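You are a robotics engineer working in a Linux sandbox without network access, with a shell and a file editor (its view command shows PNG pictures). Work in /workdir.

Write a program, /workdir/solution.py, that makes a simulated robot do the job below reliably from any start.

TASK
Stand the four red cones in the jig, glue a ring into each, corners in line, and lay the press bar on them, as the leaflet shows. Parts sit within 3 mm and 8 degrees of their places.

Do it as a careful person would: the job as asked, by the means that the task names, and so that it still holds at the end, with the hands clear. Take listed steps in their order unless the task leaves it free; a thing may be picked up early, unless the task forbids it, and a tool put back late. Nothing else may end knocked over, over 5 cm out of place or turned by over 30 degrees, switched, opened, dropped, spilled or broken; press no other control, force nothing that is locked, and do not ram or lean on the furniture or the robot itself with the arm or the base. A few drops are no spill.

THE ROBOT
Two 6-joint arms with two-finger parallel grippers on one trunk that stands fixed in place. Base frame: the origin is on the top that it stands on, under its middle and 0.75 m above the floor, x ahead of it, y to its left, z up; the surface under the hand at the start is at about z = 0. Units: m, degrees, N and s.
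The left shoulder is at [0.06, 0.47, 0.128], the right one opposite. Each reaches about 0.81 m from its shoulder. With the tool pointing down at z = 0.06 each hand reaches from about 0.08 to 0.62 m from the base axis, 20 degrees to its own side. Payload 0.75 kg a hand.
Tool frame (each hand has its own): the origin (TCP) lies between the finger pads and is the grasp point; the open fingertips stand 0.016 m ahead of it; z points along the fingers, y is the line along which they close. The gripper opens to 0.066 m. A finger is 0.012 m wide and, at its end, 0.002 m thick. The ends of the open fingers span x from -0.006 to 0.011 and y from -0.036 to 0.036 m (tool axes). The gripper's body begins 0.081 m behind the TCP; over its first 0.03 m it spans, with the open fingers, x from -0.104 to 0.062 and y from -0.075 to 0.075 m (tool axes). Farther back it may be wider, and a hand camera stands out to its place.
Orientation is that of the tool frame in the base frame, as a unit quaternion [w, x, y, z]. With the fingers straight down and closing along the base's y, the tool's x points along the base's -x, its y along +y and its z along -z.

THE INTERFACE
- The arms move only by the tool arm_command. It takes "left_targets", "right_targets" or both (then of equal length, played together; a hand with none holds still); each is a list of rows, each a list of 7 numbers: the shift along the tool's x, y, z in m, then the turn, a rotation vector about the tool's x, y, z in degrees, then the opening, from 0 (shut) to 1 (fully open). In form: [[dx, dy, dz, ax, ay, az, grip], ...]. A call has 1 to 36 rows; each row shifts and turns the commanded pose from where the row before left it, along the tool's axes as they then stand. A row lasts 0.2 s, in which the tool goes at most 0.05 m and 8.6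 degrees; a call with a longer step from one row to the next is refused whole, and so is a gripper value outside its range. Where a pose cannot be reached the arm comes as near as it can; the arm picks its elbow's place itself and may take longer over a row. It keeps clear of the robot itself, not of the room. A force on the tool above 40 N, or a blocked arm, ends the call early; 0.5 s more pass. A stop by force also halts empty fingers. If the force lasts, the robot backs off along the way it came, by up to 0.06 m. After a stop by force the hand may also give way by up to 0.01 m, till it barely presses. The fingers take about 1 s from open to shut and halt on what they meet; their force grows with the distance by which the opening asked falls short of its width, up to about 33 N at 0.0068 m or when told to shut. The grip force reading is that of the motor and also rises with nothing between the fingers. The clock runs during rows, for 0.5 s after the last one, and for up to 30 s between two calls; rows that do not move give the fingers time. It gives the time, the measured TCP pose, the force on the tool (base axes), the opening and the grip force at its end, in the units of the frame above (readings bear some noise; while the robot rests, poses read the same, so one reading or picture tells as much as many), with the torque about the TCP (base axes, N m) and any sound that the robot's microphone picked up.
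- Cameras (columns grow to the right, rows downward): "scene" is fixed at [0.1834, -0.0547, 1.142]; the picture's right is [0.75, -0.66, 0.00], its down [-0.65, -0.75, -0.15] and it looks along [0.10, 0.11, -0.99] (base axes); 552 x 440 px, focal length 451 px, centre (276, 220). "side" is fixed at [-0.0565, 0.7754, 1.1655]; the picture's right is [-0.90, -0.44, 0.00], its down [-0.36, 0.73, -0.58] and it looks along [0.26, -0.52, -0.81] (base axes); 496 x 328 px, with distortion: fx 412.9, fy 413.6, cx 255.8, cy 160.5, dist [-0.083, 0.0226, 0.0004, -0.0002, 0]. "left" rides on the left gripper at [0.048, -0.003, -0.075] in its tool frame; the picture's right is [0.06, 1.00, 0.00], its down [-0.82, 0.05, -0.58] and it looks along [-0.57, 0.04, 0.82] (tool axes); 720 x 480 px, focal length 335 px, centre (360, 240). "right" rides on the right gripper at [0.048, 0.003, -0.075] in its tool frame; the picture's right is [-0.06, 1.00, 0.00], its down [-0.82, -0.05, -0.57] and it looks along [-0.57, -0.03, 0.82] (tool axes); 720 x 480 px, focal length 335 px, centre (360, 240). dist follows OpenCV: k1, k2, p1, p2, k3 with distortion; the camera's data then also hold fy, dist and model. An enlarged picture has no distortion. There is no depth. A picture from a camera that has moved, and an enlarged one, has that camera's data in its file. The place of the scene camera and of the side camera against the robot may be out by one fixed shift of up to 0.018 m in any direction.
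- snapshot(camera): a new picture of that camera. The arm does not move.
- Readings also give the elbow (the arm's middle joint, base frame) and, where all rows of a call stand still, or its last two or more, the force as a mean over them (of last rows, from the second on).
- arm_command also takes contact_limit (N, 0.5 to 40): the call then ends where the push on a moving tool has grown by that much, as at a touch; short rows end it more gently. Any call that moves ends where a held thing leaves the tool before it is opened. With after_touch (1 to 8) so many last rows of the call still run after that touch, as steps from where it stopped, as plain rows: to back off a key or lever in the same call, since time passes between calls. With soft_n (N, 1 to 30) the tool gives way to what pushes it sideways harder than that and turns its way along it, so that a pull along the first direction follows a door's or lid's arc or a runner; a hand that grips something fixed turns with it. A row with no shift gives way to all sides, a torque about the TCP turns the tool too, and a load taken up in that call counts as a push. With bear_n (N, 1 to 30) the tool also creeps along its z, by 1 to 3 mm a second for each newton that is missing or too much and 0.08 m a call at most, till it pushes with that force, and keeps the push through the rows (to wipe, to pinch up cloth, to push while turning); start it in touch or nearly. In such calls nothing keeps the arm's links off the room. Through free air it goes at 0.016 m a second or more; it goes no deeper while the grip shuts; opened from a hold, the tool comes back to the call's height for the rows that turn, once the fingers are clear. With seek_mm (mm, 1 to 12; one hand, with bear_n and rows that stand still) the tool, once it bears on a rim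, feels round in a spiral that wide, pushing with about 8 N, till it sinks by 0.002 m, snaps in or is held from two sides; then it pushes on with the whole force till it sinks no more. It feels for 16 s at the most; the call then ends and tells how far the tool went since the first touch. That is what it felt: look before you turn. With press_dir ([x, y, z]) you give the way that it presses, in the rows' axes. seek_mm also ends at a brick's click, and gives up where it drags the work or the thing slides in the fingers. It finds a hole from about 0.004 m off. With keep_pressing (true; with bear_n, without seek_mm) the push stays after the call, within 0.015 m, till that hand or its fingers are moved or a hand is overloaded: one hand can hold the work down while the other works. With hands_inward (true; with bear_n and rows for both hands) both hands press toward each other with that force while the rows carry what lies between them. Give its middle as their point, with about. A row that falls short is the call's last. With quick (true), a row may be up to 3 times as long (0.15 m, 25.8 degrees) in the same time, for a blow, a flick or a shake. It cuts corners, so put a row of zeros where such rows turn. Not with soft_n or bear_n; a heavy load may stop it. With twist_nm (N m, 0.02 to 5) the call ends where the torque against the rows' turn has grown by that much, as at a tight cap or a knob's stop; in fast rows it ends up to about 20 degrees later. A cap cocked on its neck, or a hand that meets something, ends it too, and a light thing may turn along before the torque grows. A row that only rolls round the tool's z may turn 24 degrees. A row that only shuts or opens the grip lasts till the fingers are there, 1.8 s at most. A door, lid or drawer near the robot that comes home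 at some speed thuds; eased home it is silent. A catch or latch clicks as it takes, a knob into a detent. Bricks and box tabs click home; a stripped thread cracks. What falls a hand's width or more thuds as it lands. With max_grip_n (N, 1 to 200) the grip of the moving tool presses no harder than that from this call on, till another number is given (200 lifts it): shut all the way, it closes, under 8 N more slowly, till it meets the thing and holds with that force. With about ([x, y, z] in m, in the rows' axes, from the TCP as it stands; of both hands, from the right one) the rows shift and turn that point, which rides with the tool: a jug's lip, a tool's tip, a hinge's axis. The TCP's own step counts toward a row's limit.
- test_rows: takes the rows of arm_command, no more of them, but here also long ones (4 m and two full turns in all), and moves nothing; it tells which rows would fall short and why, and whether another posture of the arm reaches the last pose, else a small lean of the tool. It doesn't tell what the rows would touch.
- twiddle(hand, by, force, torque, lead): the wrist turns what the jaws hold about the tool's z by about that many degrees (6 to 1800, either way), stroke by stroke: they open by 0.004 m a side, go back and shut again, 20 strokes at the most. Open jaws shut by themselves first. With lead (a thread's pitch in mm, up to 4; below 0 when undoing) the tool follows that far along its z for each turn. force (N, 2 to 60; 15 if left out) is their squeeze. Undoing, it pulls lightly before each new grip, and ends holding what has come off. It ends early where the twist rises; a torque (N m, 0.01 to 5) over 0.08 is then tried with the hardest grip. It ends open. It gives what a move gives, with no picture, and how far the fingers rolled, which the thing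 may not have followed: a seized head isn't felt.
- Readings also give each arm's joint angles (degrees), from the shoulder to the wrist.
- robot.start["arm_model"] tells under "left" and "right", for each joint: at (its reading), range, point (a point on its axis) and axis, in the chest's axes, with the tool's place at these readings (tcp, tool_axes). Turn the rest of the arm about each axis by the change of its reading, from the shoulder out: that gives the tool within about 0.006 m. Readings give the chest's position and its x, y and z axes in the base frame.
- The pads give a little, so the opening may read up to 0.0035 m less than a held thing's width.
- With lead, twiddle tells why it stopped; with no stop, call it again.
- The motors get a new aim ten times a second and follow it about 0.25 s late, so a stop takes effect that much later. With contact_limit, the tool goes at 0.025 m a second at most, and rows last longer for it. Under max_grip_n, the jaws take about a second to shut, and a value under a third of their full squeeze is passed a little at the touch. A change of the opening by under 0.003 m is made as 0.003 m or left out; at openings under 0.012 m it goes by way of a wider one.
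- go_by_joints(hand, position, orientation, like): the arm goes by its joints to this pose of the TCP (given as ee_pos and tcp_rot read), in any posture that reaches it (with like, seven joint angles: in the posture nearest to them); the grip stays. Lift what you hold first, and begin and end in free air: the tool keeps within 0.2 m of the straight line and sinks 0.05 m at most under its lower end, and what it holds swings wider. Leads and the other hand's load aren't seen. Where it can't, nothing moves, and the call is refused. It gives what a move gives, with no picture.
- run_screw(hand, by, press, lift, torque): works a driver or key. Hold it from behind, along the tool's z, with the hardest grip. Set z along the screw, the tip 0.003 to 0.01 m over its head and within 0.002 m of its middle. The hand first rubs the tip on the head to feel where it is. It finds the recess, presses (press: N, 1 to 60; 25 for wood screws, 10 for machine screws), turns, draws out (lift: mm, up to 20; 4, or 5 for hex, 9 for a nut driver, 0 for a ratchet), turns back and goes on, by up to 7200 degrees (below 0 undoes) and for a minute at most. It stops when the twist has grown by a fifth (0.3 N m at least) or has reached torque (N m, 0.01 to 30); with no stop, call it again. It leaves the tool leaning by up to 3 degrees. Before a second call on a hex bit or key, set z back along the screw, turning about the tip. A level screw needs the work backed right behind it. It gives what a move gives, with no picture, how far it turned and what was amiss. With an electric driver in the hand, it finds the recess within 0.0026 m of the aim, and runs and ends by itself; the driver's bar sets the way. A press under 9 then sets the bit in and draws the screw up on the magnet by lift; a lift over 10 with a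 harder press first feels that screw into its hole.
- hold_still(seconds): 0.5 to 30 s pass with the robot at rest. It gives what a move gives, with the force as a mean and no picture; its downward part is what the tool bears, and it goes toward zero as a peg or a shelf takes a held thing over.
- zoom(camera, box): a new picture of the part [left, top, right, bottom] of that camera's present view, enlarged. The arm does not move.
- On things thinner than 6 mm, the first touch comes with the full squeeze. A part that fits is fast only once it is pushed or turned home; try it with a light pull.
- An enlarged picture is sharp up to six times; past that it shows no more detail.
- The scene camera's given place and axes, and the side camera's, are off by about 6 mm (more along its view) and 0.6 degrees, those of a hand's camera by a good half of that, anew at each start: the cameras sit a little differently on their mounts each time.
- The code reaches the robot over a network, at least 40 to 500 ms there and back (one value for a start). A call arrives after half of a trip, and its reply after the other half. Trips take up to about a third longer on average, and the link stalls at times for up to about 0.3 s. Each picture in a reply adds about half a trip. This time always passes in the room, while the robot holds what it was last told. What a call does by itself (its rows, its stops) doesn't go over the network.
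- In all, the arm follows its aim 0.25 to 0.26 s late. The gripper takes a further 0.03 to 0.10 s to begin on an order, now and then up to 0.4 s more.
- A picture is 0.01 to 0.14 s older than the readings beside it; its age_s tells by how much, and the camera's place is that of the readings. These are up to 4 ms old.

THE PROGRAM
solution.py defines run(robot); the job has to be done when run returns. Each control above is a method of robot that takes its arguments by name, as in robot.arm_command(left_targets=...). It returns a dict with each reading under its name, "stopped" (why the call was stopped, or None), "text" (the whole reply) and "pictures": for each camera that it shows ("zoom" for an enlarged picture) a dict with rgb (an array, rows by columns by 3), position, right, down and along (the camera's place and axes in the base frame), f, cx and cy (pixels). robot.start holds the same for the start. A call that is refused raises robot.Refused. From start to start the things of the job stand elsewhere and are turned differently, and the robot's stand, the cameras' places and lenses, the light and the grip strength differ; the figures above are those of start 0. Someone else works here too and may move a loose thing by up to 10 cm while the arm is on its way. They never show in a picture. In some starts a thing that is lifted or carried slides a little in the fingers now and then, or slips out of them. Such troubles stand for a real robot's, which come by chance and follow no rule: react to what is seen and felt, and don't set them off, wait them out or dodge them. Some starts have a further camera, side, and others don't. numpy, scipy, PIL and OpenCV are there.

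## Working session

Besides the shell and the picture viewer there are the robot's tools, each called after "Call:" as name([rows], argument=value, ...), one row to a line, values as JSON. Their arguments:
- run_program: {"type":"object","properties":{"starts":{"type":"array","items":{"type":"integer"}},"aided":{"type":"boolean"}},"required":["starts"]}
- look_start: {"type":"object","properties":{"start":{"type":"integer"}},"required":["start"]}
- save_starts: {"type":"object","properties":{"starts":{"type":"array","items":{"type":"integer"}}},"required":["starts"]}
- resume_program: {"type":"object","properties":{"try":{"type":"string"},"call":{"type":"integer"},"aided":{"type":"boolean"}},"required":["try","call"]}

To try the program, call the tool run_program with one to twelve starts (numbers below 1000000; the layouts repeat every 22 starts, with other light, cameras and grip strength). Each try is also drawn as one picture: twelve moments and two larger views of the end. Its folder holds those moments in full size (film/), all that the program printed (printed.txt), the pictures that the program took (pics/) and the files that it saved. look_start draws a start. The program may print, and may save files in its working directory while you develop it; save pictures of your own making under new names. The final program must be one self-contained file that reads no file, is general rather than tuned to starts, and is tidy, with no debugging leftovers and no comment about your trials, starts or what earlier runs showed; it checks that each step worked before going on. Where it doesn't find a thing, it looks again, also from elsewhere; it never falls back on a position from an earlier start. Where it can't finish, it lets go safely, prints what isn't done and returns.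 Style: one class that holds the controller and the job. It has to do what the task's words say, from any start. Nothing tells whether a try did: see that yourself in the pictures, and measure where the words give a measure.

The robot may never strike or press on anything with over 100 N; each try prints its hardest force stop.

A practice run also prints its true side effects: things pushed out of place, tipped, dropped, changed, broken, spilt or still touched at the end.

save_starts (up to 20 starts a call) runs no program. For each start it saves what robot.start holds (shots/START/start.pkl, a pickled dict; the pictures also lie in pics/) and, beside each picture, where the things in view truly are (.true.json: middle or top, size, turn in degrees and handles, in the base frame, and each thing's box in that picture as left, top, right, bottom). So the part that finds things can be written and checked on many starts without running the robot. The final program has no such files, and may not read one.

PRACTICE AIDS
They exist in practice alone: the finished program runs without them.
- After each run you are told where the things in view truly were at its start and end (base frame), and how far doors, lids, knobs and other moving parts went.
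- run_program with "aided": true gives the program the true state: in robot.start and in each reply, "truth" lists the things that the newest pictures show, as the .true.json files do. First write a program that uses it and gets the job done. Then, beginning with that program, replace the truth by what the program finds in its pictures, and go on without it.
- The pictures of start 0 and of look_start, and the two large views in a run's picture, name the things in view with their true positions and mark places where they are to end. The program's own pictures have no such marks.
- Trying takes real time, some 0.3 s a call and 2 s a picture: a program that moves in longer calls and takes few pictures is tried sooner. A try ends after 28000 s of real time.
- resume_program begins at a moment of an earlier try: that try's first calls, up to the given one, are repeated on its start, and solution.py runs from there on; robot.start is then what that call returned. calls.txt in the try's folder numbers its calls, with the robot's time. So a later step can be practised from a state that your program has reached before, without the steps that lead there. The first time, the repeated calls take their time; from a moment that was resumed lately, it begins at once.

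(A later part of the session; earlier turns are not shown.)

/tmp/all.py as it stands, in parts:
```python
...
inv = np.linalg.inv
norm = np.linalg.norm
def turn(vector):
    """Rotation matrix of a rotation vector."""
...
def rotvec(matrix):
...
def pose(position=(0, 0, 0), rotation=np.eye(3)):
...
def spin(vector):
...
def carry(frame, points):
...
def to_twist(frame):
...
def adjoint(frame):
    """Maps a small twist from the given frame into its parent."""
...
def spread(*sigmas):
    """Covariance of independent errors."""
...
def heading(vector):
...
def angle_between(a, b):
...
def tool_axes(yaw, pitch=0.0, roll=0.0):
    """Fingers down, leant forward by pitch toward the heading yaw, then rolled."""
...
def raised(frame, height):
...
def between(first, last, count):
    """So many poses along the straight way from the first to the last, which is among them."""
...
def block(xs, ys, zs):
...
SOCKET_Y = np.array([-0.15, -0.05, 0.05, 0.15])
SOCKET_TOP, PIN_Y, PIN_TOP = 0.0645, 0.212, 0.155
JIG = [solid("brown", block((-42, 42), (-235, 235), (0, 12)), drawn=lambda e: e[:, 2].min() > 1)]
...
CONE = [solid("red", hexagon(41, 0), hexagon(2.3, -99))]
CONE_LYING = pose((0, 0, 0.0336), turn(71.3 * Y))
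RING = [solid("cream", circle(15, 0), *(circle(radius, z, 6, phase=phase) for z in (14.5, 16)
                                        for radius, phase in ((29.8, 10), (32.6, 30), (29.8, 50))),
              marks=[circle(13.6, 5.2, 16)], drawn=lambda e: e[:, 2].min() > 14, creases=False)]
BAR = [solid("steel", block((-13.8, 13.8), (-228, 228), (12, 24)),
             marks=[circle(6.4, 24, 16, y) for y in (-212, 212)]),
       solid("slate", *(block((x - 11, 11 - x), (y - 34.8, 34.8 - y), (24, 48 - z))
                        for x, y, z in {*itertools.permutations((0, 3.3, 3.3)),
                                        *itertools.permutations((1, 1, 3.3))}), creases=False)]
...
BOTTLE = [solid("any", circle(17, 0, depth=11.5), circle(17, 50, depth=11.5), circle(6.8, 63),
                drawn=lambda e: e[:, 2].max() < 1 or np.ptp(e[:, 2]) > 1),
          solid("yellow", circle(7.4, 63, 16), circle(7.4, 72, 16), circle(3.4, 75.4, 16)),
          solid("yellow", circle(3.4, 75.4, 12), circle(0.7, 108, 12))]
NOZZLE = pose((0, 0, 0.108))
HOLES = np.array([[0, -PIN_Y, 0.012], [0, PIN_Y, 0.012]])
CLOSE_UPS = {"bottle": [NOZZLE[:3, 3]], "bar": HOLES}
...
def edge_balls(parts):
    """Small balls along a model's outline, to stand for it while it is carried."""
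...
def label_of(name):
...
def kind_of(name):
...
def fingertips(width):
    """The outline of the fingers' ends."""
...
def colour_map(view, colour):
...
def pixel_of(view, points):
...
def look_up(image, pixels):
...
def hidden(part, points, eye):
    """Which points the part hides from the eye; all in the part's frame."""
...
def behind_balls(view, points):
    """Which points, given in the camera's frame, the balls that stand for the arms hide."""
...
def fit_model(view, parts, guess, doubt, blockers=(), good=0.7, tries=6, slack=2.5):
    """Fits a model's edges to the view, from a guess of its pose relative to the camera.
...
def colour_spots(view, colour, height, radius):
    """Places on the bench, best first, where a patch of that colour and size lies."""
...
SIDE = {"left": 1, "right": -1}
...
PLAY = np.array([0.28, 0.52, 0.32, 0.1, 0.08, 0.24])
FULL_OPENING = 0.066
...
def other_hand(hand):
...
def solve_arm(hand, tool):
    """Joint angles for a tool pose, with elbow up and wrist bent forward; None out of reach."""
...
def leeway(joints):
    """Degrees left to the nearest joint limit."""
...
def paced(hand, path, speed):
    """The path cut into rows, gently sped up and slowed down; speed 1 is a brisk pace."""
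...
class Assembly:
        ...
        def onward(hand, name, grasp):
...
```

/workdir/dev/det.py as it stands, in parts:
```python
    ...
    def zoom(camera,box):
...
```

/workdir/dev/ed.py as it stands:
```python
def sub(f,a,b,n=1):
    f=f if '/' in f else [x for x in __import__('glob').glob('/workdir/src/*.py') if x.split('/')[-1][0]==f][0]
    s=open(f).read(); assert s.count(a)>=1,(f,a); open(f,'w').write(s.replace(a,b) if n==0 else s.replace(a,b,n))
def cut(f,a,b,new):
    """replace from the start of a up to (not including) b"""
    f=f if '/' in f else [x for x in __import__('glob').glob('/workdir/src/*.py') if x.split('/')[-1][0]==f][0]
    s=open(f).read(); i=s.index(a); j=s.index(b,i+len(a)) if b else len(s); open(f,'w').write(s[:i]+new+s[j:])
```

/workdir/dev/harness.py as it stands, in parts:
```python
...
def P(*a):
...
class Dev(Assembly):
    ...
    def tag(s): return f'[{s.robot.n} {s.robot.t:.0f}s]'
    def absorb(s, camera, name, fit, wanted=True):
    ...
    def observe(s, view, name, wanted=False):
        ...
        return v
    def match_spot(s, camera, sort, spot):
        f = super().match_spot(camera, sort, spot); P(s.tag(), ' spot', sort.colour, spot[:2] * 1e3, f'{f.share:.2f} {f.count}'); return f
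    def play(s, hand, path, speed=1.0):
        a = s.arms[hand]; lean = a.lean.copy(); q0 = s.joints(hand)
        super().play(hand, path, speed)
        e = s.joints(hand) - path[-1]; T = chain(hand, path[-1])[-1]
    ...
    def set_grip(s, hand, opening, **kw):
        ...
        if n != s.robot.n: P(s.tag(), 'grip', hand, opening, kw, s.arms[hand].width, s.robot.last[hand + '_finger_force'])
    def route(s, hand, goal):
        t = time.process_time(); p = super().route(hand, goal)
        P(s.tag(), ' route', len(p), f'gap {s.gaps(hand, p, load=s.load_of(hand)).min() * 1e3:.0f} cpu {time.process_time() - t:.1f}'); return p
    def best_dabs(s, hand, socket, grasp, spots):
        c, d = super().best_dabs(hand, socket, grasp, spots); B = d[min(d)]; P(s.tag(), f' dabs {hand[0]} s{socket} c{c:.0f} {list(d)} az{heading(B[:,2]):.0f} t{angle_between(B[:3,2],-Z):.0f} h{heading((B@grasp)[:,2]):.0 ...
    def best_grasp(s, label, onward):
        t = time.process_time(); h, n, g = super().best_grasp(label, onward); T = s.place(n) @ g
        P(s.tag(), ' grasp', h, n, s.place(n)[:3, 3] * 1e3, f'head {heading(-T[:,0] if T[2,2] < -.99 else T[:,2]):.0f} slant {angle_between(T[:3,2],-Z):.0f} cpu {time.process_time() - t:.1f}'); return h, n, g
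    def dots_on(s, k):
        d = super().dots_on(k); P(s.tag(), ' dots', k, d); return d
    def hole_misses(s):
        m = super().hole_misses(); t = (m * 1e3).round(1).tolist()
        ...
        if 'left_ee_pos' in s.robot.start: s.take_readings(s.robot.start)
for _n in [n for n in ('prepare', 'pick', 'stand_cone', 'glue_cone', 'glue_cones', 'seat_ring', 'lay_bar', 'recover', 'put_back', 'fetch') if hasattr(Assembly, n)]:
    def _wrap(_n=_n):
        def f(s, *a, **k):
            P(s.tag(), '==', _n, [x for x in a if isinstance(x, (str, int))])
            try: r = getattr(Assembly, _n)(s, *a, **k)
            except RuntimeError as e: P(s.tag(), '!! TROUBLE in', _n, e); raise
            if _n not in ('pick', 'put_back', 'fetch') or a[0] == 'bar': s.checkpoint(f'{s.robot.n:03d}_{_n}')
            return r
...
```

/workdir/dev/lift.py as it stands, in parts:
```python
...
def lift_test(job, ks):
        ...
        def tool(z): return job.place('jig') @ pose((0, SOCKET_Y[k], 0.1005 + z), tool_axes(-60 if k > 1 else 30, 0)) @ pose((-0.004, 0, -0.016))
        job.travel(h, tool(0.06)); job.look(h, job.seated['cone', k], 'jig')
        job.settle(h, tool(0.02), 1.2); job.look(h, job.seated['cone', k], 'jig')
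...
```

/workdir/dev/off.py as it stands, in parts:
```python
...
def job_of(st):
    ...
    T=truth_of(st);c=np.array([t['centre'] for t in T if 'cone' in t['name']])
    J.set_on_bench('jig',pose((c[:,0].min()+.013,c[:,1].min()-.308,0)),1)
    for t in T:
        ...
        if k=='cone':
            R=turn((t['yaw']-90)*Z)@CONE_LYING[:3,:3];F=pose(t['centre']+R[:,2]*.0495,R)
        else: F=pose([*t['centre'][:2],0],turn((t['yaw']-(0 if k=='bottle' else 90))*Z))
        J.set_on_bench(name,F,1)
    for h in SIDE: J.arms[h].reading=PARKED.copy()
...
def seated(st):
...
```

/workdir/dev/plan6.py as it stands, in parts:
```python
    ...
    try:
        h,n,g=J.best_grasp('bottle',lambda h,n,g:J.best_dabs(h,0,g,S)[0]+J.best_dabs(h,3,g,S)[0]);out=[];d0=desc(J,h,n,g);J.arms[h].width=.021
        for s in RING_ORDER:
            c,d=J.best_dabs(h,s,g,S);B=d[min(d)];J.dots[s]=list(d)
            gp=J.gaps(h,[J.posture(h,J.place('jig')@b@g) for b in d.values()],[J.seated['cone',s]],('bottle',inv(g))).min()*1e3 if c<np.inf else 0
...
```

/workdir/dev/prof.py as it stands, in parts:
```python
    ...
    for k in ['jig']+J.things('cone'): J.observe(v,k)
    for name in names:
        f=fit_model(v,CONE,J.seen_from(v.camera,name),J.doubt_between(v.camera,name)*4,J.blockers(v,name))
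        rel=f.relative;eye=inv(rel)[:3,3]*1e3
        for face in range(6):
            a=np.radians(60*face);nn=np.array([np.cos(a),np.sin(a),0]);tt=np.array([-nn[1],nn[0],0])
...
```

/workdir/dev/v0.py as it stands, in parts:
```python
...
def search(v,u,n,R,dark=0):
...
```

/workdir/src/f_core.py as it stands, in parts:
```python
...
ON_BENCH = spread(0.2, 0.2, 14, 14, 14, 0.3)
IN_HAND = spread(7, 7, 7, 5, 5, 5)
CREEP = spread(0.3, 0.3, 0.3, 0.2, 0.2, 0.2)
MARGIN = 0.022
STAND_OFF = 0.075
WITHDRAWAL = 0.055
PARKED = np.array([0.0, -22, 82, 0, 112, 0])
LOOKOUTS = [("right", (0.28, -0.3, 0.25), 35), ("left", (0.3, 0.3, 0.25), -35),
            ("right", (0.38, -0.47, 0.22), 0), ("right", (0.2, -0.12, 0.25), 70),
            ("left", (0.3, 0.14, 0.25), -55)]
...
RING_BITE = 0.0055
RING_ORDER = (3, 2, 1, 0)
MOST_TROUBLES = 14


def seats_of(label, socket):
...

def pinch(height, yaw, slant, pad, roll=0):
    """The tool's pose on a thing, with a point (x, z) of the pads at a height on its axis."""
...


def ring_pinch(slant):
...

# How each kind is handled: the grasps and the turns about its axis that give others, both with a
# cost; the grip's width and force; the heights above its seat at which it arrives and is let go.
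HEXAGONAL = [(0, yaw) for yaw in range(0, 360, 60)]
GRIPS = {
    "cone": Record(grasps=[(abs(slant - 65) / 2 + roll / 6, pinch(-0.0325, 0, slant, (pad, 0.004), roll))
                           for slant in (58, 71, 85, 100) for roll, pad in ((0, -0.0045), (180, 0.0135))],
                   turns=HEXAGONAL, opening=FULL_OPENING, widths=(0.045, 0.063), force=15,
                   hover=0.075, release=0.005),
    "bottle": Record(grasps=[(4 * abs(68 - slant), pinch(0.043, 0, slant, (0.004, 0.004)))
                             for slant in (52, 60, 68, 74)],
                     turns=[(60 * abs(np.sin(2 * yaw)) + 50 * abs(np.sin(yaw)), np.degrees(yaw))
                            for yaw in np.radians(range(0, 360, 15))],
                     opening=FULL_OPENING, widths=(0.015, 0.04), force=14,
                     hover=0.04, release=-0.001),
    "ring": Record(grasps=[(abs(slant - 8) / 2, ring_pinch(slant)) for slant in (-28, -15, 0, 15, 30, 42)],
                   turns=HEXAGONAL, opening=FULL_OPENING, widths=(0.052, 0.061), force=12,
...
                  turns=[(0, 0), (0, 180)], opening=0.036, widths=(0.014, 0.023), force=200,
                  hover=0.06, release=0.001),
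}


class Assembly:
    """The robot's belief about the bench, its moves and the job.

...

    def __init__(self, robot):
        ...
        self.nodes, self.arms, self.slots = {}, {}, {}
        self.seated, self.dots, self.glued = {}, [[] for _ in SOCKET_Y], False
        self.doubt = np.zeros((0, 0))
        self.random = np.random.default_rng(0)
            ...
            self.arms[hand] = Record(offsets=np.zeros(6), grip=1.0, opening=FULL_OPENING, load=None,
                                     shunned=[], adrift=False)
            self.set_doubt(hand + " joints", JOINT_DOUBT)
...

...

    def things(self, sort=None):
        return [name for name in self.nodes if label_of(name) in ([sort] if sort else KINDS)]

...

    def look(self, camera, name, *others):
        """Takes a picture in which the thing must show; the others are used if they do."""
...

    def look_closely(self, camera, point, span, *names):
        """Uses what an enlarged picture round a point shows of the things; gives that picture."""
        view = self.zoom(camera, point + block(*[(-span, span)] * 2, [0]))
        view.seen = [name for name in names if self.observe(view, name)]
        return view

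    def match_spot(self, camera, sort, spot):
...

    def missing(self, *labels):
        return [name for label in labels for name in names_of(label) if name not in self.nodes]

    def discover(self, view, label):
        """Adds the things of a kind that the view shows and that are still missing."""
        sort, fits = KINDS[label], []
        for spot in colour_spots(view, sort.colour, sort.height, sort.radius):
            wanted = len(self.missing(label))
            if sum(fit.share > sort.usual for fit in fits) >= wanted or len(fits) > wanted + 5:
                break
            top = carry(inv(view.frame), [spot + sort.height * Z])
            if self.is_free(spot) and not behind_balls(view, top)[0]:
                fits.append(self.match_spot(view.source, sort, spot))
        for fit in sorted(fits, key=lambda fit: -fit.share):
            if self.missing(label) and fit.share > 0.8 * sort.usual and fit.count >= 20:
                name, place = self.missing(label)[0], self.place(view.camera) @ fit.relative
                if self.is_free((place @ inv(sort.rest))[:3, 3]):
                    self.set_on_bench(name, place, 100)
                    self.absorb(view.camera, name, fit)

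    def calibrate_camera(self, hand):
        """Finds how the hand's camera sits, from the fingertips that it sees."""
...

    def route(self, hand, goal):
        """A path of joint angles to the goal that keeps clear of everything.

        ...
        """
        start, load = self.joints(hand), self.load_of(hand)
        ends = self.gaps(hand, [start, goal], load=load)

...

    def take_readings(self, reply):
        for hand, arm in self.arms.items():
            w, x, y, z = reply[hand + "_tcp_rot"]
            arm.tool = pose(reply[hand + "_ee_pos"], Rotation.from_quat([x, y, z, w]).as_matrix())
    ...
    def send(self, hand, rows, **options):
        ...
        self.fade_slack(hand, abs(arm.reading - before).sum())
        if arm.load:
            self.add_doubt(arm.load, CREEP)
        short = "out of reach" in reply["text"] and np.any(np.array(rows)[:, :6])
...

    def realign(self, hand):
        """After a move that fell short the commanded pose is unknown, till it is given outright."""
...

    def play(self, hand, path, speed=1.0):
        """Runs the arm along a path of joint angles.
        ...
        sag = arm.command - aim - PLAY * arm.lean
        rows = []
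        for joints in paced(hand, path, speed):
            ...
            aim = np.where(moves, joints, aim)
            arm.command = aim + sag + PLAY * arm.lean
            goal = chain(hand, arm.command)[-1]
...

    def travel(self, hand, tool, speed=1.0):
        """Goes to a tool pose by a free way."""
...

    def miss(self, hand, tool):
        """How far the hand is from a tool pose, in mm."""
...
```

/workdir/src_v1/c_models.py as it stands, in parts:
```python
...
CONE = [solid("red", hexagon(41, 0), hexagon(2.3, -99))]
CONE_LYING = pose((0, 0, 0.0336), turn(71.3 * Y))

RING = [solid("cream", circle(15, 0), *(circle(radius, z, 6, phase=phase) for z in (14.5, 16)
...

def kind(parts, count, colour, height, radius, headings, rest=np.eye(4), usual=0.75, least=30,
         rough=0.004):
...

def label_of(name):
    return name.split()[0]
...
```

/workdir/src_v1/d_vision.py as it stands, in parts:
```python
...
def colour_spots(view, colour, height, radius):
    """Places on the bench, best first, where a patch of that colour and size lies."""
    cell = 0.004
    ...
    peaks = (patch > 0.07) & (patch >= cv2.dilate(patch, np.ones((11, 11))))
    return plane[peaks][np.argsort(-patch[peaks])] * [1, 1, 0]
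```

```bash
cd /workdir && ./lg 038_start8 200 | grep -B12 -A14 "TROUBLE the ring 3" | cut -c1-170; ./lg 038_start16 200 | grep -B6 -A3 "TROUBLE the right arm can" | cut -c1-170; python3 dev/mont.py v/a.png 3 0.7 runs/038_start8/o44[5-7]_*.jpg runs/038_start8/o3{04,12}_right.jpg runs/038_start10/o2{3,4}[0-9]_right.jpg; ls runs/038_start8/o44*
```

```text
[442 683s] MISS scene camera ring 3
[443 683s] fit scene ring 3 sh 1.00 n 64 odd 0 d [-0. -0. -0.1 -0. -0. -0.] local truth err [-4.82 -3.91 0.02] yaw 74.0 tilt 0 
[443 683s] fit scene bottle sh 0.71 n 29 odd 0 d [0. -0.1 0. -0.1 -0.1 0.1] local truth err [-4.26 -3.06 1.64] yaw -94.0 tilt 0 
[443 683s] grasp right ring 3 [181.18 -381.91 0.02] head -166 slant 15 cpu 0.1
[443 683s] route 88 gap 23 cpu 0.2
[444 691s] r q [29. -19. 136. 3. 77. 14.] dq [48.9 -34.4 5.7 -58.7 -2. 159.3] e [0.17 0.04 -0.59 -0.41 0.59 0.39] flip [1 0 1 0 -1 0] mm [1.6 -0.1 2.5] w 66.0
[445 691s] fit right ring 3 sh 1.00 n 111 odd 0 d [0.1 0. 0.1 -0.1 0.6 0.1] local truth err [-4.86 -3.86 0.02] yaw 74.0 tilt 0 
[446 693s] r q [29. -16. 144. 5. 67. 13.] dq [0.4 3.1 7.3 0.9 -10.4 -0.9] e [-0.13 0.41 0.15 0.14 -0.18 -0.11] flip [0 1 0 1 0 -1] mm [-0.8 -0.4 -1.8] w 66.0
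[447 693s] MISS right camera ring 3
[447 693s] !! TROUBLE in pick the ring 3 is not where it should be
[447 693s] !! TROUBLE in fetch the ring 3 is not where it should be
[447 693s] !! TROUBLE in seat_ring the ring 3 is not where it should be
[447 693s] !! TROUBLE the ring 3 is not where it should be
[447 693s] == recover []
[448 696s] route 40 gap 23 cpu 0.0
[449 700s] r q [0. -22. 82. -0. 113. -0.] dq [-29.2 -6.5 -61.8 -4.5 45.4 -13.3] e [0.08 -0.49 0.08 -0.3 0.54 -0.21] flip [-1 -1 -1 -1 1 0] mm [-4.1 -0.6 1.3] w 66.0
[449 700s] CHECKPOINT 449_recover call 449
 offsets {'left': array([0.48, -0.21, 0.11, -1.61, 1.25, -0.09]), 'right': array([0.78, -0.36, 0.34, -2.83, 1.27, 1.8])}
[450 700s] fit scene cone 1 sh 0.97 n 70 odd 1 d [-0. -0. 0. -0. 0. -0.] local [-0.3 0. -120.4 -0.1 -150.8 116.3] truth err [-5.03 -3.62 -0.49] yaw -30.0 tilt 0 
[450 700s] dots 0 [120, 180, 240]
[450 700s] == seat_ring [0]
[450 700s] == fetch ['ring', 0]
[450 700s] == pick ['ring']
[451 700s] fit scene jig sh 0.77 n 89 odd 0 d [0. 0. -0. -0. 0. -0.] local 
[451 700s] fit scene bar sh 0.98 n 105 odd 0 d [-0. -0. -0. 0. -0.1 -0.] local truth err [-2.92 -3.39 0.11] yaw -99.0 tilt 0 
[451 700s] MISS scene camera ring 3
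[452 700s] MISS scene camera ring 3
[244 327s] AT bottle [14.53 -22.1 2.09] rot [-118.33 -73.16 60.38] miss 8.2 F [-1.9, -0.7, 6.7]
[245 328s] r q [80. 40. 80. -88. 86. -71.] dq [-0.1 0.3 0.6 0.4 -0.2 -0.2] e [0.2 -0.35 -0.48 -0.34 0.14 -0.17] flip [0 0 0 1 -1 -1] mm [-1.3 2.4 6.6] w 30.2
[245 328s] AT bottle [13.26 -22.21 1.79] rot [-118.52 -73.15 60.97] miss 7.7 F [-2.4, 1.8, 11.2]
[246 330s] r q [79. 38. 80. -88. 86. -75.] dq [0. -3.8 -1.5 0.3 0.2 -5.3] e [-0.2 1.05 1.28 0.28 -0.25 0.55] flip [0 -1 -1 0 1 0] mm [1.2 -2.9 -16.7] w 30.2
[246 330s] AT bottle [14.06 -25.85 25.74] rot [-119.26 -72.19 62.95] miss 18.2 F [0.0, 2.4, -4.1]
[246 330s] dabs r s3 cinf [0, 60, 120, 180, 240, 300] az0 t25 h-145
[246 330s] !! TROUBLE the right arm can't reach there
[246 330s] == recover []
[248 333s] r q [79. 34. 77. -87. 86. -83.] dq [0. -4.2 -2.9 0.4 0.3 -7.1] e [-0.02 0.17 0.02 0.13 -0.19 -0.08] flip [0 0 0 0 0 0] mm [0.2 0.6 -2.3] w 30.2
[248 333s] AT bottle [14.53 -25.02 74.13] rot [-119.26 -72.11 63.21] miss 2.6 F [-0.1, 1.2, -2.9]
runs/038_start8/o440_right.jpg
runs/038_start8/o441_scene.jpg
runs/038_start8/o442_scene.jpg
runs/038_start8/o443_scene.jpg
runs/038_start8/o445_right.jpg
runs/038_start8/o447_right.jpg
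```

View /workdir/v/a.png

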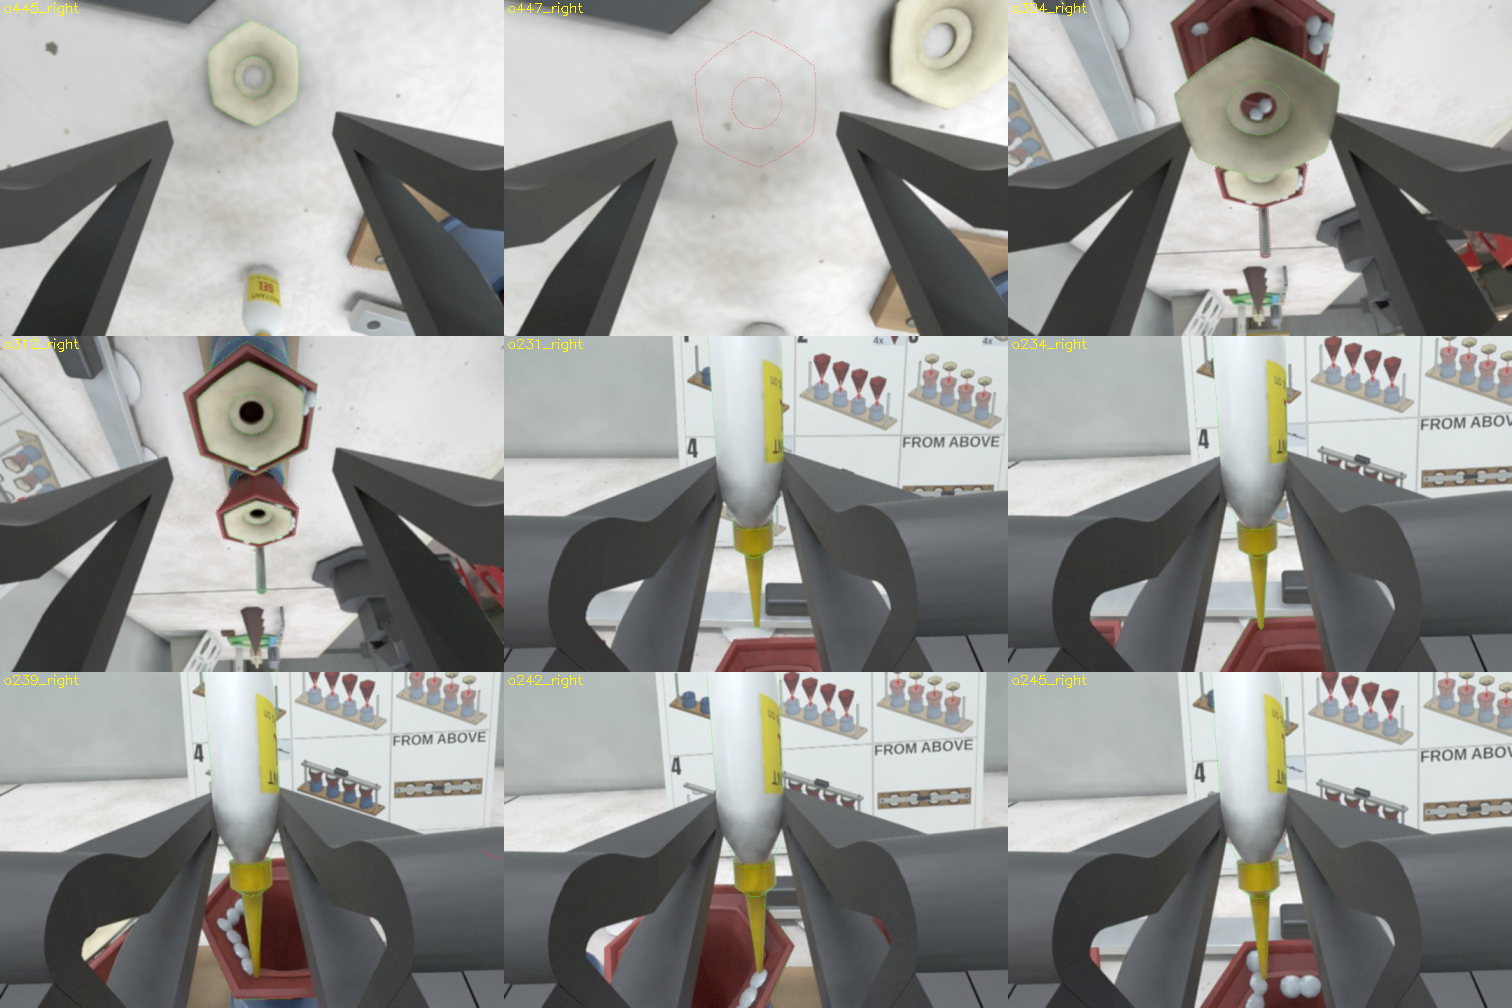

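```bash
cd /workdir && python3 - <<'EOF'
import cv2,glob,numpy as np
best=[]
for f in glob.glob('runs/038_start*/pics/*right.png'):
    i=cv2.imread(f).astype(int); m=((i[...,2]-i[...,0]>70)&(abs(i[...,2]-i[...,1])<45)).astype(np.uint8)
    n,l,s,c=cv2.connectedComponentsWithStats(cv2.morphologyEx(m,cv2.MORPH_CLOSE,np.ones((7,7))))
    if n>1: k=1+s[1:,4].argmax(); best.append((min(s[k,2],s[k,3]),f,s[k]))
best.sort(key=lambda b:-b[0]); ims=[]; seen={}
for w,f,s in best:
    r=f.split('/')[1]; seen[r]=seen.get(r,0)+1
    if seen[r]>2: continue
    i=cv2.imread(f); x,y=s[0]+s[2]//2,s[1]+s[3]//2; ims.append(cv2.resize(cv2.getRectSubPix(i,(150,150),(float(x),float(y))),(375,375),interpolation=cv2.INTER_CUBIC)[::-1,::-1])
    if len(ims)==8: break
cv2.imwrite('v/a.png',np.vstack([np.hstack(ims[:4]),np.hstack(ims[4:])]))
EOF
```

```text
(no output)
```

View /workdir/v/a.png

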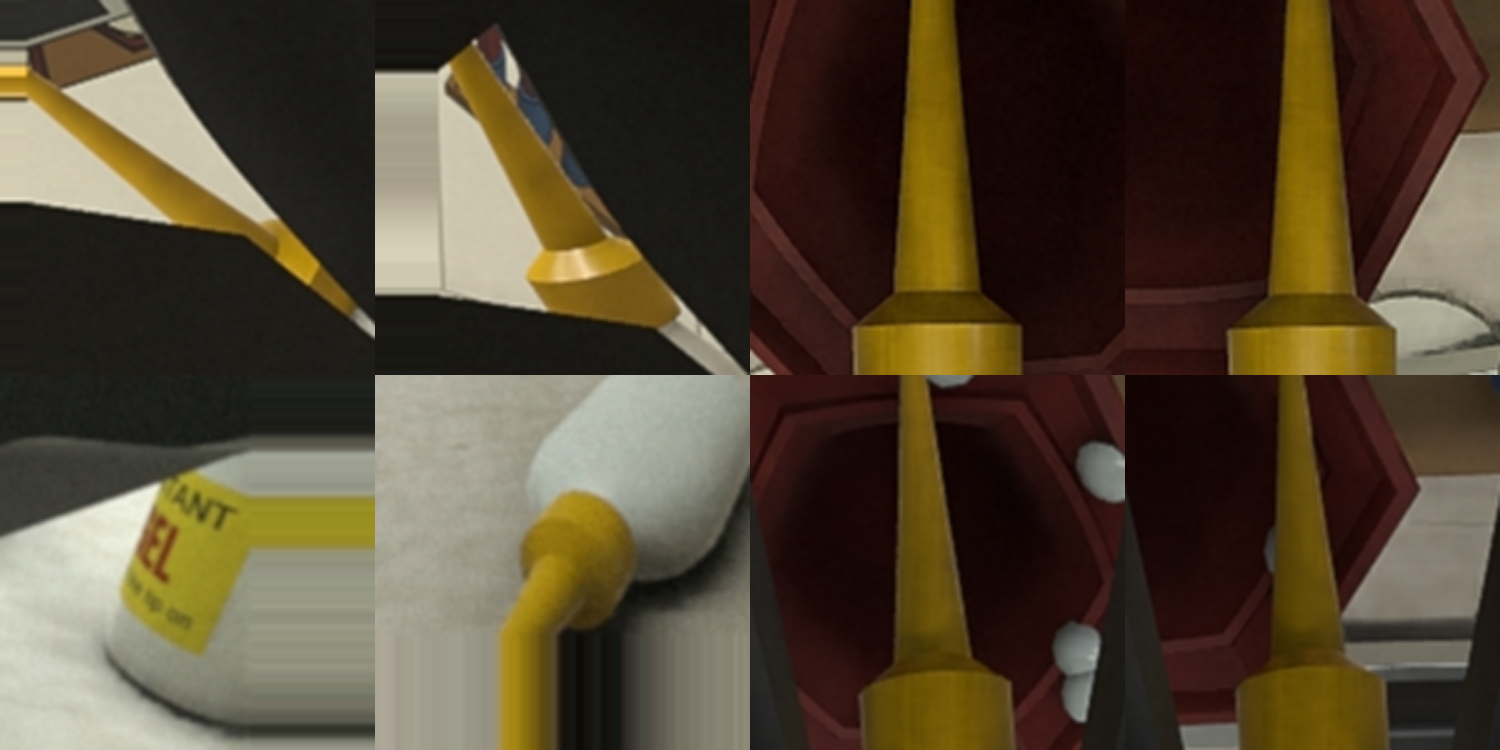

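```bash
cd /workdir && sed -n '275,312p' runs/038_start8/calls.txt | cut -c1-150; python3 - <<'EOF'
import re,glob,numpy as np
for f in sorted(glob.glob('/workdir/runs/0[23][48]_start*/calls.txt')):
    L=open(f).read().split('\n'); 
    T=[(float(re.search(r'([\d.]+) s',l)[1]),l) for l in L if re.search(r'([\d.]+) s',l)]
    d={}
    for (a,l),(b,m) in zip(T,T[1:]):
        k='snap' if 'snapshot' in m else 'zoom' if 'zoom' in m else 'arm'; d.setdefault(k,[]).append(b-a)
    print(f.split('/')[3],{k:np.percentile(v,[5,50]).round(2).tolist() for k,v in d.items()})
EOF
```

```text
275 413.6 s arm_command
276 419.9 s arm_command
277 420.2 s snapshot
278 422.1 s zoom
279 424.7 s arm_command
280 424.9 s snapshot
281 426.4 s zoom
282 428.3 s arm_command
283 430.1 s arm_command
284 432.1 s arm_command
285 432.3 s snapshot
286 432.7 s zoom
287 433.0 s snapshot
288 433.6 s zoom
289 434.1 s zoom
290 434.5 s zoom
291 434.9 s zoom
292 442.0 s arm_command
293 442.2 s snapshot
294 444.2 s arm_command
295 444.4 s snapshot
296 446.1 s arm_command
297 447.1 s arm_command
298 448.1 s arm_command
299 448.3 s snapshot
300 450.0 s arm_command
301 451.6 s arm_command
302 451.8 s snapshot
303 456.5 s arm_command
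304 456.8 s snapshot
305 459.0 s arm_command
306 459.9 s arm_command
307 460.1 s snapshot
308 462.1 s arm_command
309 463.0 s arm_command
310 464.8 s arm_command
311 466.7 s arm_command
312 466.9 s snapshot
024_start0 {'snap': [0.1, 0.2], 'arm': [0.8, 1.6], 'zoom': [0.2, 0.5]}
024_start12 {'snap': [0.0, 0.1], 'arm': [0.8, 1.8], 'zoom': [0.2, 0.3]}
024_start15 {'snap': [0.0, 0.1], 'arm': [0.8, 1.8], 'zoom': [0.1, 0.3]}
024_start3 {'snap': [0.0, 0.1], 'arm': [0.7, 1.75], 'zoom': [0.1, 0.3]}
024_start6 {'snap': [0.0, 0.1], 'arm': [0.8, 1.8], 'zoom': [0.2, 0.3]}
024_start7 {'snap': [0.0, 0.1], 'arm': [0.8, 1.8], 'zoom': [0.1, 0.4]}
028_start12 {'snap': [0.0, 0.1], 'arm': [0.8, 1.8], 'zoom': [0.2, 0.3]}
034_start12 {'snap': [0.0, 0.1], 'arm': [0.8, 1.6], 'zoom': [0.17, 0.3]}
038_start1 {'snap': [0.1, 0.1], 'arm': [1.04, 2.3], 'zoom': [0.2, 0.3]}
038_start10 {'snap': [0.1, 0.1], 'arm': [0.8, 1.7], 'zoom': [0.2, 0.4]}
038_start11 {'snap': [0.0, 0.1], 'arm': [0.8, 1.7], 'zoom': [0.1, 0.3]}
038_start13 {'snap': [0.0, 0.1], 'arm': [0.7, 1.6], 'zoom': [0.1, 0.3]}
038_start14 {'snap': [0.0, 0.1], 'arm': [0.8, 1.6], 'zoom': [0.1, 0.2]}
038_start16 {'snap': [0.0, 0.1], 'arm': [0.8, 1.6], 'zoom': [0.15, 0.3]}
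038_start17 {'snap': [0.4, 0.4], 'arm': [1.1, 2.2], 'zoom': [0.7, 0.9]}
038_start8 {'snap': [0.2, 0.2], 'arm': [0.9, 1.7], 'zoom': [0.4, 0.5]}
```

```bash
cd /workdir && cat > /tmp/t.py <<'EOF'
exec(open('/workdir/dev/off.py').read())
for st in (0,6,8,9,15,18):
    J=seated(st); h='right'; J.arms[h].width=.021; out=[]
    for k in (3,0):
        S=range(60,301,60); B=J.place('bottle')
        _,n,g=J.best_grasp('bottle',lambda h,n,g:J.best_dabs(h,k,g,S)[0]) if k==3 else (0,n,g)
        c,d=J.best_dabs(h,k,g,S); qd=J.posture(h,raised(J.place('jig')@d[300]@g,.04)); r=[]
        for yaw in range(0,360,30):
            T=B@spin(yaw*Z)@g; c=J.strain(h,[T@pose(-.055*Z),T,raised(T,.03)],('bottle','bench'))
            if c<np.inf: r.append(f'{yaw}:h{heading(T[:,2]):.0f} c{c:.0f} r{len(paced(h,np.linspace(qd,J.posture(h,raised(T,.03)),50),1.3))}')
        print(st,k,qd.round(),J.posture(h,B@g).round(),r)
EOF
python3 /tmp/t.py | tr -d "'"
```

```text
0 3 [ 80.  34.  76. -92.  55. -58.] [   1.   14.  147.  102.   62. -159.] [0:h70 c62 r28, 30:h100 c143 r27, 60:h130 c158 r26]
0 0 [ 75.  -3. 133. -96.  67. -65.] [   1.   14.  147.  102.   62. -159.] [0:h70 c62 r30, 30:h100 c143 r28, 60:h130 c158 r27]
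6 3 [ 82.  41.  64. -81.  86. -61.] [   7.   25.  121.  126.   44. -151.] [0:h45 c68 r30]
6 0 [ 72. -11. 142. -99.  65. -64.] [   7.   25.  121.  126.   44. -151.] [0:h45 c68 r31]
8 3 [ 80.  34.  76. -92.  55. -58.] [  -9.   25.  121.   61.   83. -149.] [0:h102 c13 r28, 30:h132 c26 r27, 240:h-18 c176 r25, 330:h72 c37 r29]
8 0 [ 75.  -3. 133. -96.  67. -65.] [  -9.   25.  121.   61.   83. -149.] [0:h102 c13 r29, 30:h132 c26 r27, 240:h-18 c176 r28, 330:h72 c37 r30]
9 3 [ 80.  22.  88. -69.  49. -64.] [ -14.   15.  144.   94.   65. -157.] [0:h63 c47 r26, 30:h93 c15 r25, 60:h123 c230 r24]
9 0 [ 85. -13. 144. -90.  75. -64.] [ -14.   15.  144.   94.   65. -157.] [0:h63 c47 r32, 30:h93 c15 r30, 60:h123 c230 r28]
15 3 [  74.   36.   61.  -25.   30. -125.] [   6.   32.  113.   69.   85. -146.] [0:h110 c181 r22, 330:h80 c117 r23]
15 0 [ 88.   4. 125. -90.  80. -61.] [   6.   32.  113.   69.   85. -146.] [0:h110 c181 r29, 330:h80 c117 r32]
18 3 [ 56.  43.  66.  86. 100.  61.] [ -19.   16.  140.   72.   74. -156.] [0:h81 c46 r24, 30:h111 c28 r23, 180:h-99 c102 r24]
18 0 [ 98. -13. 144. -81.  85. -64.] [ -19.   16.  140.   72.   74. -156.] [0:h81 c46 r32, 30:h111 c28 r30, 180:h-99 c102 r33]
```

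```bash
cd /workdir && cat > /tmp/e2.py <<'EOF'
exec(open('/workdir/dev/ed.py').read())
cut('c','def kind(parts','def label_of','''def rest(height, headings, place=np.eye(4)):
    """A way to lie: the height of the thing's coloured patch, the turns to try, and its pose
    from the spot on the bench under that patch."""
    return Record(height=height, headings=sorted(headings, key=abs), place=place)


def kind(parts, count, colour, radius, *rests, usual=0.75, least=30, rough=0.004):
    """A sort of thing, which shows as a patch of a colour and radius; its first rest is the usual one.

    usual is the share of its edges that a good fit finds; a view must show at least so many points
    of them. rough is the share by which its distance, judged by its size, may be out.
    """
    return Record(parts=parts, count=count, colour=colour, radius=radius, rests=rests, usual=usual,
                  least=least, rough=rough, balls=edge_balls(parts))


KINDS = {
    "jig": kind(JIG, 1, "blue", 0.03, rest(0.05, [0], pose((0, 0.05, 0))), usual=0.7),
    "cone": kind(CONE, 4, "red", 0.03,
                 rest(0.03, range(-180, 180, 24), pose((0.027, 0, 0.0336), turn(71.3 * Y)))),
    "bar": kind(BAR, 1, "slate", 0.014, rest(0.045, range(-90, 90, 10)),
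                rest(0.17, range(-30, 31, 10), pose(0.125 * Z)), usual=0.7),
    "ring": kind(RING, 4, "cream", 0.028, rest(0.015, (0, 20, 40)), least=20, rough=0.015),
    "bottle": kind(BOTTLE, 1, "yellow", 0.009, rest(0.055, (45, 90, 135, 180)),
                   rest(0.011, range(-180, 180, 20), pose((0, 0.075, 0.0112), turn(90 * X))),
                   usual=0.65, least=10, rough=0.06),
}


''')
sub('c','CONE_LYING = pose((0, 0, 0.0336), turn(71.3 * Y))\n','')
sub('/workdir/dev/off.py','R=turn((t[\'yaw\']-90)*Z)@CONE_LYING[:3,:3]','R=turn((t[\'yaw\']-90)*Z)@turn(71.3*Y)')
sub('/workdir/dev/off.py','J.set_on_bench(name,F,1)','J.set_on_bench(name,F,KINDS[k].rests[0],1)')
sub('/workdir/dev/off.py','c[:,1].min()-.308,0)),1)','c[:,1].min()-.308,0)),KINDS["jig"].rests[0],1)')
sub('d','''    return plane[peaks][np.argsort(-patch[peaks])] * [1, 1, 0]''','''    return plane[peaks][np.argsort(-patch[peaks])]''')
sub('d','"""Places on the bench, best first, where a patch of that colour and size lies."""','"""Places at a height over the bench, best first, where a patch of that colour and size lies."""')
# ---- core
sub('f','IN_HAND = spread','LEANING = spread(9, 9, 0, 0, 0, 6)\nIN_HAND = spread')
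sub('f','RING_ORDER = (3, 2, 1, 0)\n','RING_ORDER = (3, 2, 1, 0)\nOPEN_TIME = 53  # seconds within which a ring must follow its glue\n')
sub('f','''def pinch(height''','''def levelled(place, lying):
    """The pose nearest to a place in which a thing lies just as in one of its rests."""
    spot = place @ inv(lying.place)
    return pose(spot[:3, 3] * [1, 1, 0], turn(heading(spot[:, 0]) * Z)) @ lying.place


def lowest_point(parts, place):
    return min(carry(place, part.corners)[:, 2].min() for part in parts)


def pinch(height''')
cut('f','# How each kind is handled','class Assembly','''# How each kind is handled: the grasps and the turns about its axis that give others, both with a
# cost; the grip's opening, width and force; the pace at which it is carried; the heights above
# its seat at which it arrives and is let go.
HEXAGONAL = [(0, yaw) for yaw in range(0, 360, 60)]
GRIPS = {
    "cone": Record(grasps=[(abs(slant - 65) / 2 + roll / 6, pinch(-0.0325, 0, slant, (pad, 0.004), roll))
                           for slant in (58, 71, 85, 100) for roll, pad in ((0, -0.0045), (180, 0.0135))],
                   turns=HEXAGONAL, opening=FULL_OPENING, widths=(0.045, 0.063), force=15, pace=0.8,
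                   hover=0.075, release=0.005),
    "bottle": Record(grasps=[(4 * abs(68 - slant) + cost, pinch(0.043, 0, slant, (0.004, pad)))
                             for slant in (52, 60, 68, 74) for cost, pad in ((0, 0.004), (400, 0.0095))],
                     turns=[(60 * abs(np.sin(2 * yaw)) + 50 * abs(np.sin(yaw)), np.degrees(yaw))
                            for yaw in np.radians(range(0, 360, 15))],
                     opening=FULL_OPENING, widths=(0.015, 0.04), force=19, pace=1.25),
    "ring": Record(grasps=[(abs(slant - 8) / 2, ring_pinch(slant)) for slant in (-28, -15, 0, 15, 30, 42)],
                   turns=HEXAGONAL, opening=FULL_OPENING, widths=(0.052, 0.061), force=12, pace=1.1,
                   hover=0.045, release=RING_BITE + 0.0025),
    "bar": Record(grasps=[(abs(slant - 15), pinch(0.037, 90, slant, (0.0045, 0.009)))
                          for slant in (0, 8, 16, 28)],
                  turns=[(0, 0), (0, 180)], opening=0.036, widths=(0.014, 0.023), force=200, pace=0.7,
                  hover=0.06, release=0.001),
}


''')
sub('f','''        self.seated, self.dots, self.glued = {}, [[] for _ in SOCKET_Y], False
''','''        self.seated, self.homes, self.strayed = {}, {}, set()
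        self.fresh_until, self.last_let_go, self.unglued = [0.0] * 4, 0.0, []
        self.calibrated = False
''')
sub('f','shunned=[], adrift=False)','sag=np.zeros(6), shunned=[], adrift=False)')
sub('f','''    def things(self, sort=None):''','''    def forget(self, name):
        """A thing isn't where it was believed to be; it may now lie anyhow."""
        del self.nodes[name]
        self.strayed.add(label_of(name))

    def things(self, sort=None):''')
cut('f','    def look(self, camera, name','    def look_closely','''    def sees(self, hand, name, *others):
        """Whether a new picture of the hand's camera shows the thing; the others are used if it shows them."""
        view = self.snapshot(hand)
        for other in others:
            self.observe(view, other)
        return bool(self.observe(view, name, True))

''')
sub('f','''        view.seen = [name for name in names if self.observe(view, name)]
        return view
''','''        for name in names:
            self.observe(view, name)
        return view
''')
cut('f','    def match_spot(','    def missing(','''    def play_of(self, label, lying):
        """How far, as a twist of its own, a thing of a kind may be from where it seems to rest."""
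        into = adjoint(inv(lying.place))
        return into @ (ON_BENCH + (label in self.strayed) * LEANING) @ into.T

    def match_spot(self, camera, label, lying, spot):
        """The best fit, in an enlarged picture, of a thing that rests with its patch at a spot."""
        sort, into = KINDS[label], adjoint(inv(lying.place))
        span = 1.2 * norm(carry(lying.place, sort.balls[:, :3]), axis=1).max()
        view = self.zoom(camera, spot + block((-span, span), (-span, span), [0]))
        blockers, fits = self.blockers(view, None), []
        doubt = self.play_of(label, lying) + into @ spread(0.6, 0.6, 0, 0, 0, 10) @ into.T
        for yaw in lying.headings:
            guess = inv(view.frame) @ pose(spot * [1, 1, 0], turn(yaw * Z)) @ lying.place
            fits.append(fit_model(view, sort.parts, guess, doubt, blockers, tries=0))
            if len(fits) >= 4 and max(fit.share for fit in fits) > sort.usual and label not in self.strayed:
                break
        best = max(fits, key=lambda fit: fit.merit * (fit.count >= 20))
        best.lying = lying
        return best

    def set_on_bench(self, name, place, lying, looseness):
        """Believes a thing to rest at about a place, as flat as it can lie."""
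        into = adjoint(inv(lying.place))
        doubt = spread(0.2, 0.2, looseness, looseness, looseness, 0.3)
        self.set_node(name, None, levelled(place, lying), into @ doubt @ into.T,
                      self.play_of(label_of(name), lying))

    def is_free(self, view, spot):
        """Whether no known thing, and no part of the robot, lies on the line of sight to a spot."""
        models = [(kind_of(name).parts, self.place(name)) for name in self.things()] + self.stands()
        return not (behind_balls(view, carry(inv(view.frame), [spot]))[0] or any(
            hidden(part, carry(inv(place), [spot]), carry(inv(place), view.frame[:3, 3]))[0]
            for parts, place in models for part in parts))

''')
cut('f','    def discover(','    def calibrate_camera','''    def discover(self, view, label):
        """Adds the things of a kind that the view shows and that are still missing."""
        sort, wanted, fits = KINDS[label], len(self.missing(label)), []
        for lying in sort.rests[:None if label in self.strayed else 1] if wanted else ():
            spots = colour_spots(view, sort.colour, lying.height, sort.radius)
            tried = []
            for spot in itertools.islice(filter(partial(self.is_free, view), spots), wanted + 5):
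                if sum(fit.share > sort.usual for fit in tried) < wanted:
                    tried.append(self.match_spot(view.source, label, lying, spot))
            fits += tried
        for fit in sorted(fits, key=lambda fit: -fit.merit):
            if self.missing(label) and fit.share > 0.8 * sort.usual and fit.count >= 20:
                name, place = self.missing(label)[0], self.place(view.camera) @ fit.relative
                if self.is_free(view, carry(place @ inv(fit.lying.place), fit.lying.height * Z)):
                    self.set_on_bench(name, place, fit.lying, 100)
                    self.absorb(view.camera, name, fit)

''')
sub('f','''    def route(self, hand, goal):
        """A path of joint angles to the goal that keeps clear of everything.''','''    def route(self, hand, start, goal):
        """A path of joint angles from the start to the goal that keeps clear of everything.''')
sub('f','''        start, load = self.joints(hand), self.load_of(hand)
''','''        load = self.load_of(hand)
''')
sub('f','''    def take_readings(self, reply):
''','''    def take_readings(self, reply):
        self.clock = reply["time_s"]
''')
cut('f','        if arm.load:\n            self.add_doubt(arm.load, CREEP)','    def realign','''        stopped = reply["stopped"] or ""
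        short = "out of reach" in reply["text"] and np.any(np.array(rows)[:, :6])
        if stopped or short:
            self.restart_command(hand)
            arm.adrift = not stopped
        if arm.load and ("left the tool" in stopped or arm.width < GRIPS[label_of(arm.load)].widths[0] / 2):
            name, arm.load, self.last_let_go = arm.load, None, self.clock
            self.forget(name)
            raise RuntimeError(f"the {name} slipped out of the fingers")
        if stopped or short:
            arm.shunned.append(self.joints(hand))
            raise RuntimeError(f"the {hand} arm was stopped: {stopped or 'out of reach'}")
        if arm.load:
            self.add_doubt(arm.load, CREEP)

''')
cut('f','    def play(self','        rows = []','''    def play(self, hand, path, speed, pressing=False):
        """Runs the arm along a path of joint angles.

        Each joint's command leads by the play that friction leaves it, on the side to which it
        last moved, and by its sag, which shows only while the arm isn't pressing on something.
        """
        arm = self.arms[hand]
        aim = self.joints(hand)
        if not pressing:
            arm.sag = arm.command - aim - PLAY * arm.lean
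''')
sub('f','arm.command = aim + sag + PLAY','arm.command = aim + arm.sag + PLAY')
cut('f','    def travel(','    def miss(','''    def line(self, hand, *tools):
        """A path of joint angles through tool poses, in straight lines."""
        path, last = [self.joints(hand)], self.place(hand)
        for tool in tools:
            count = 1 + int(max(norm(tool[:3, 3] - last[:3, 3]) / 0.01, norm(rotvec(inv(last) @ tool)) / 3))
            path += [solve_arm(hand, step @ inv(self.nodes[hand].local))
                     for step in between(last, tool, count)]
            last = tool
        if any(joints is None or leeway(joints) < -3 for joints in path[1:]):
            raise RuntimeError(f"the {hand} arm can't reach there")
        return np.array(path)

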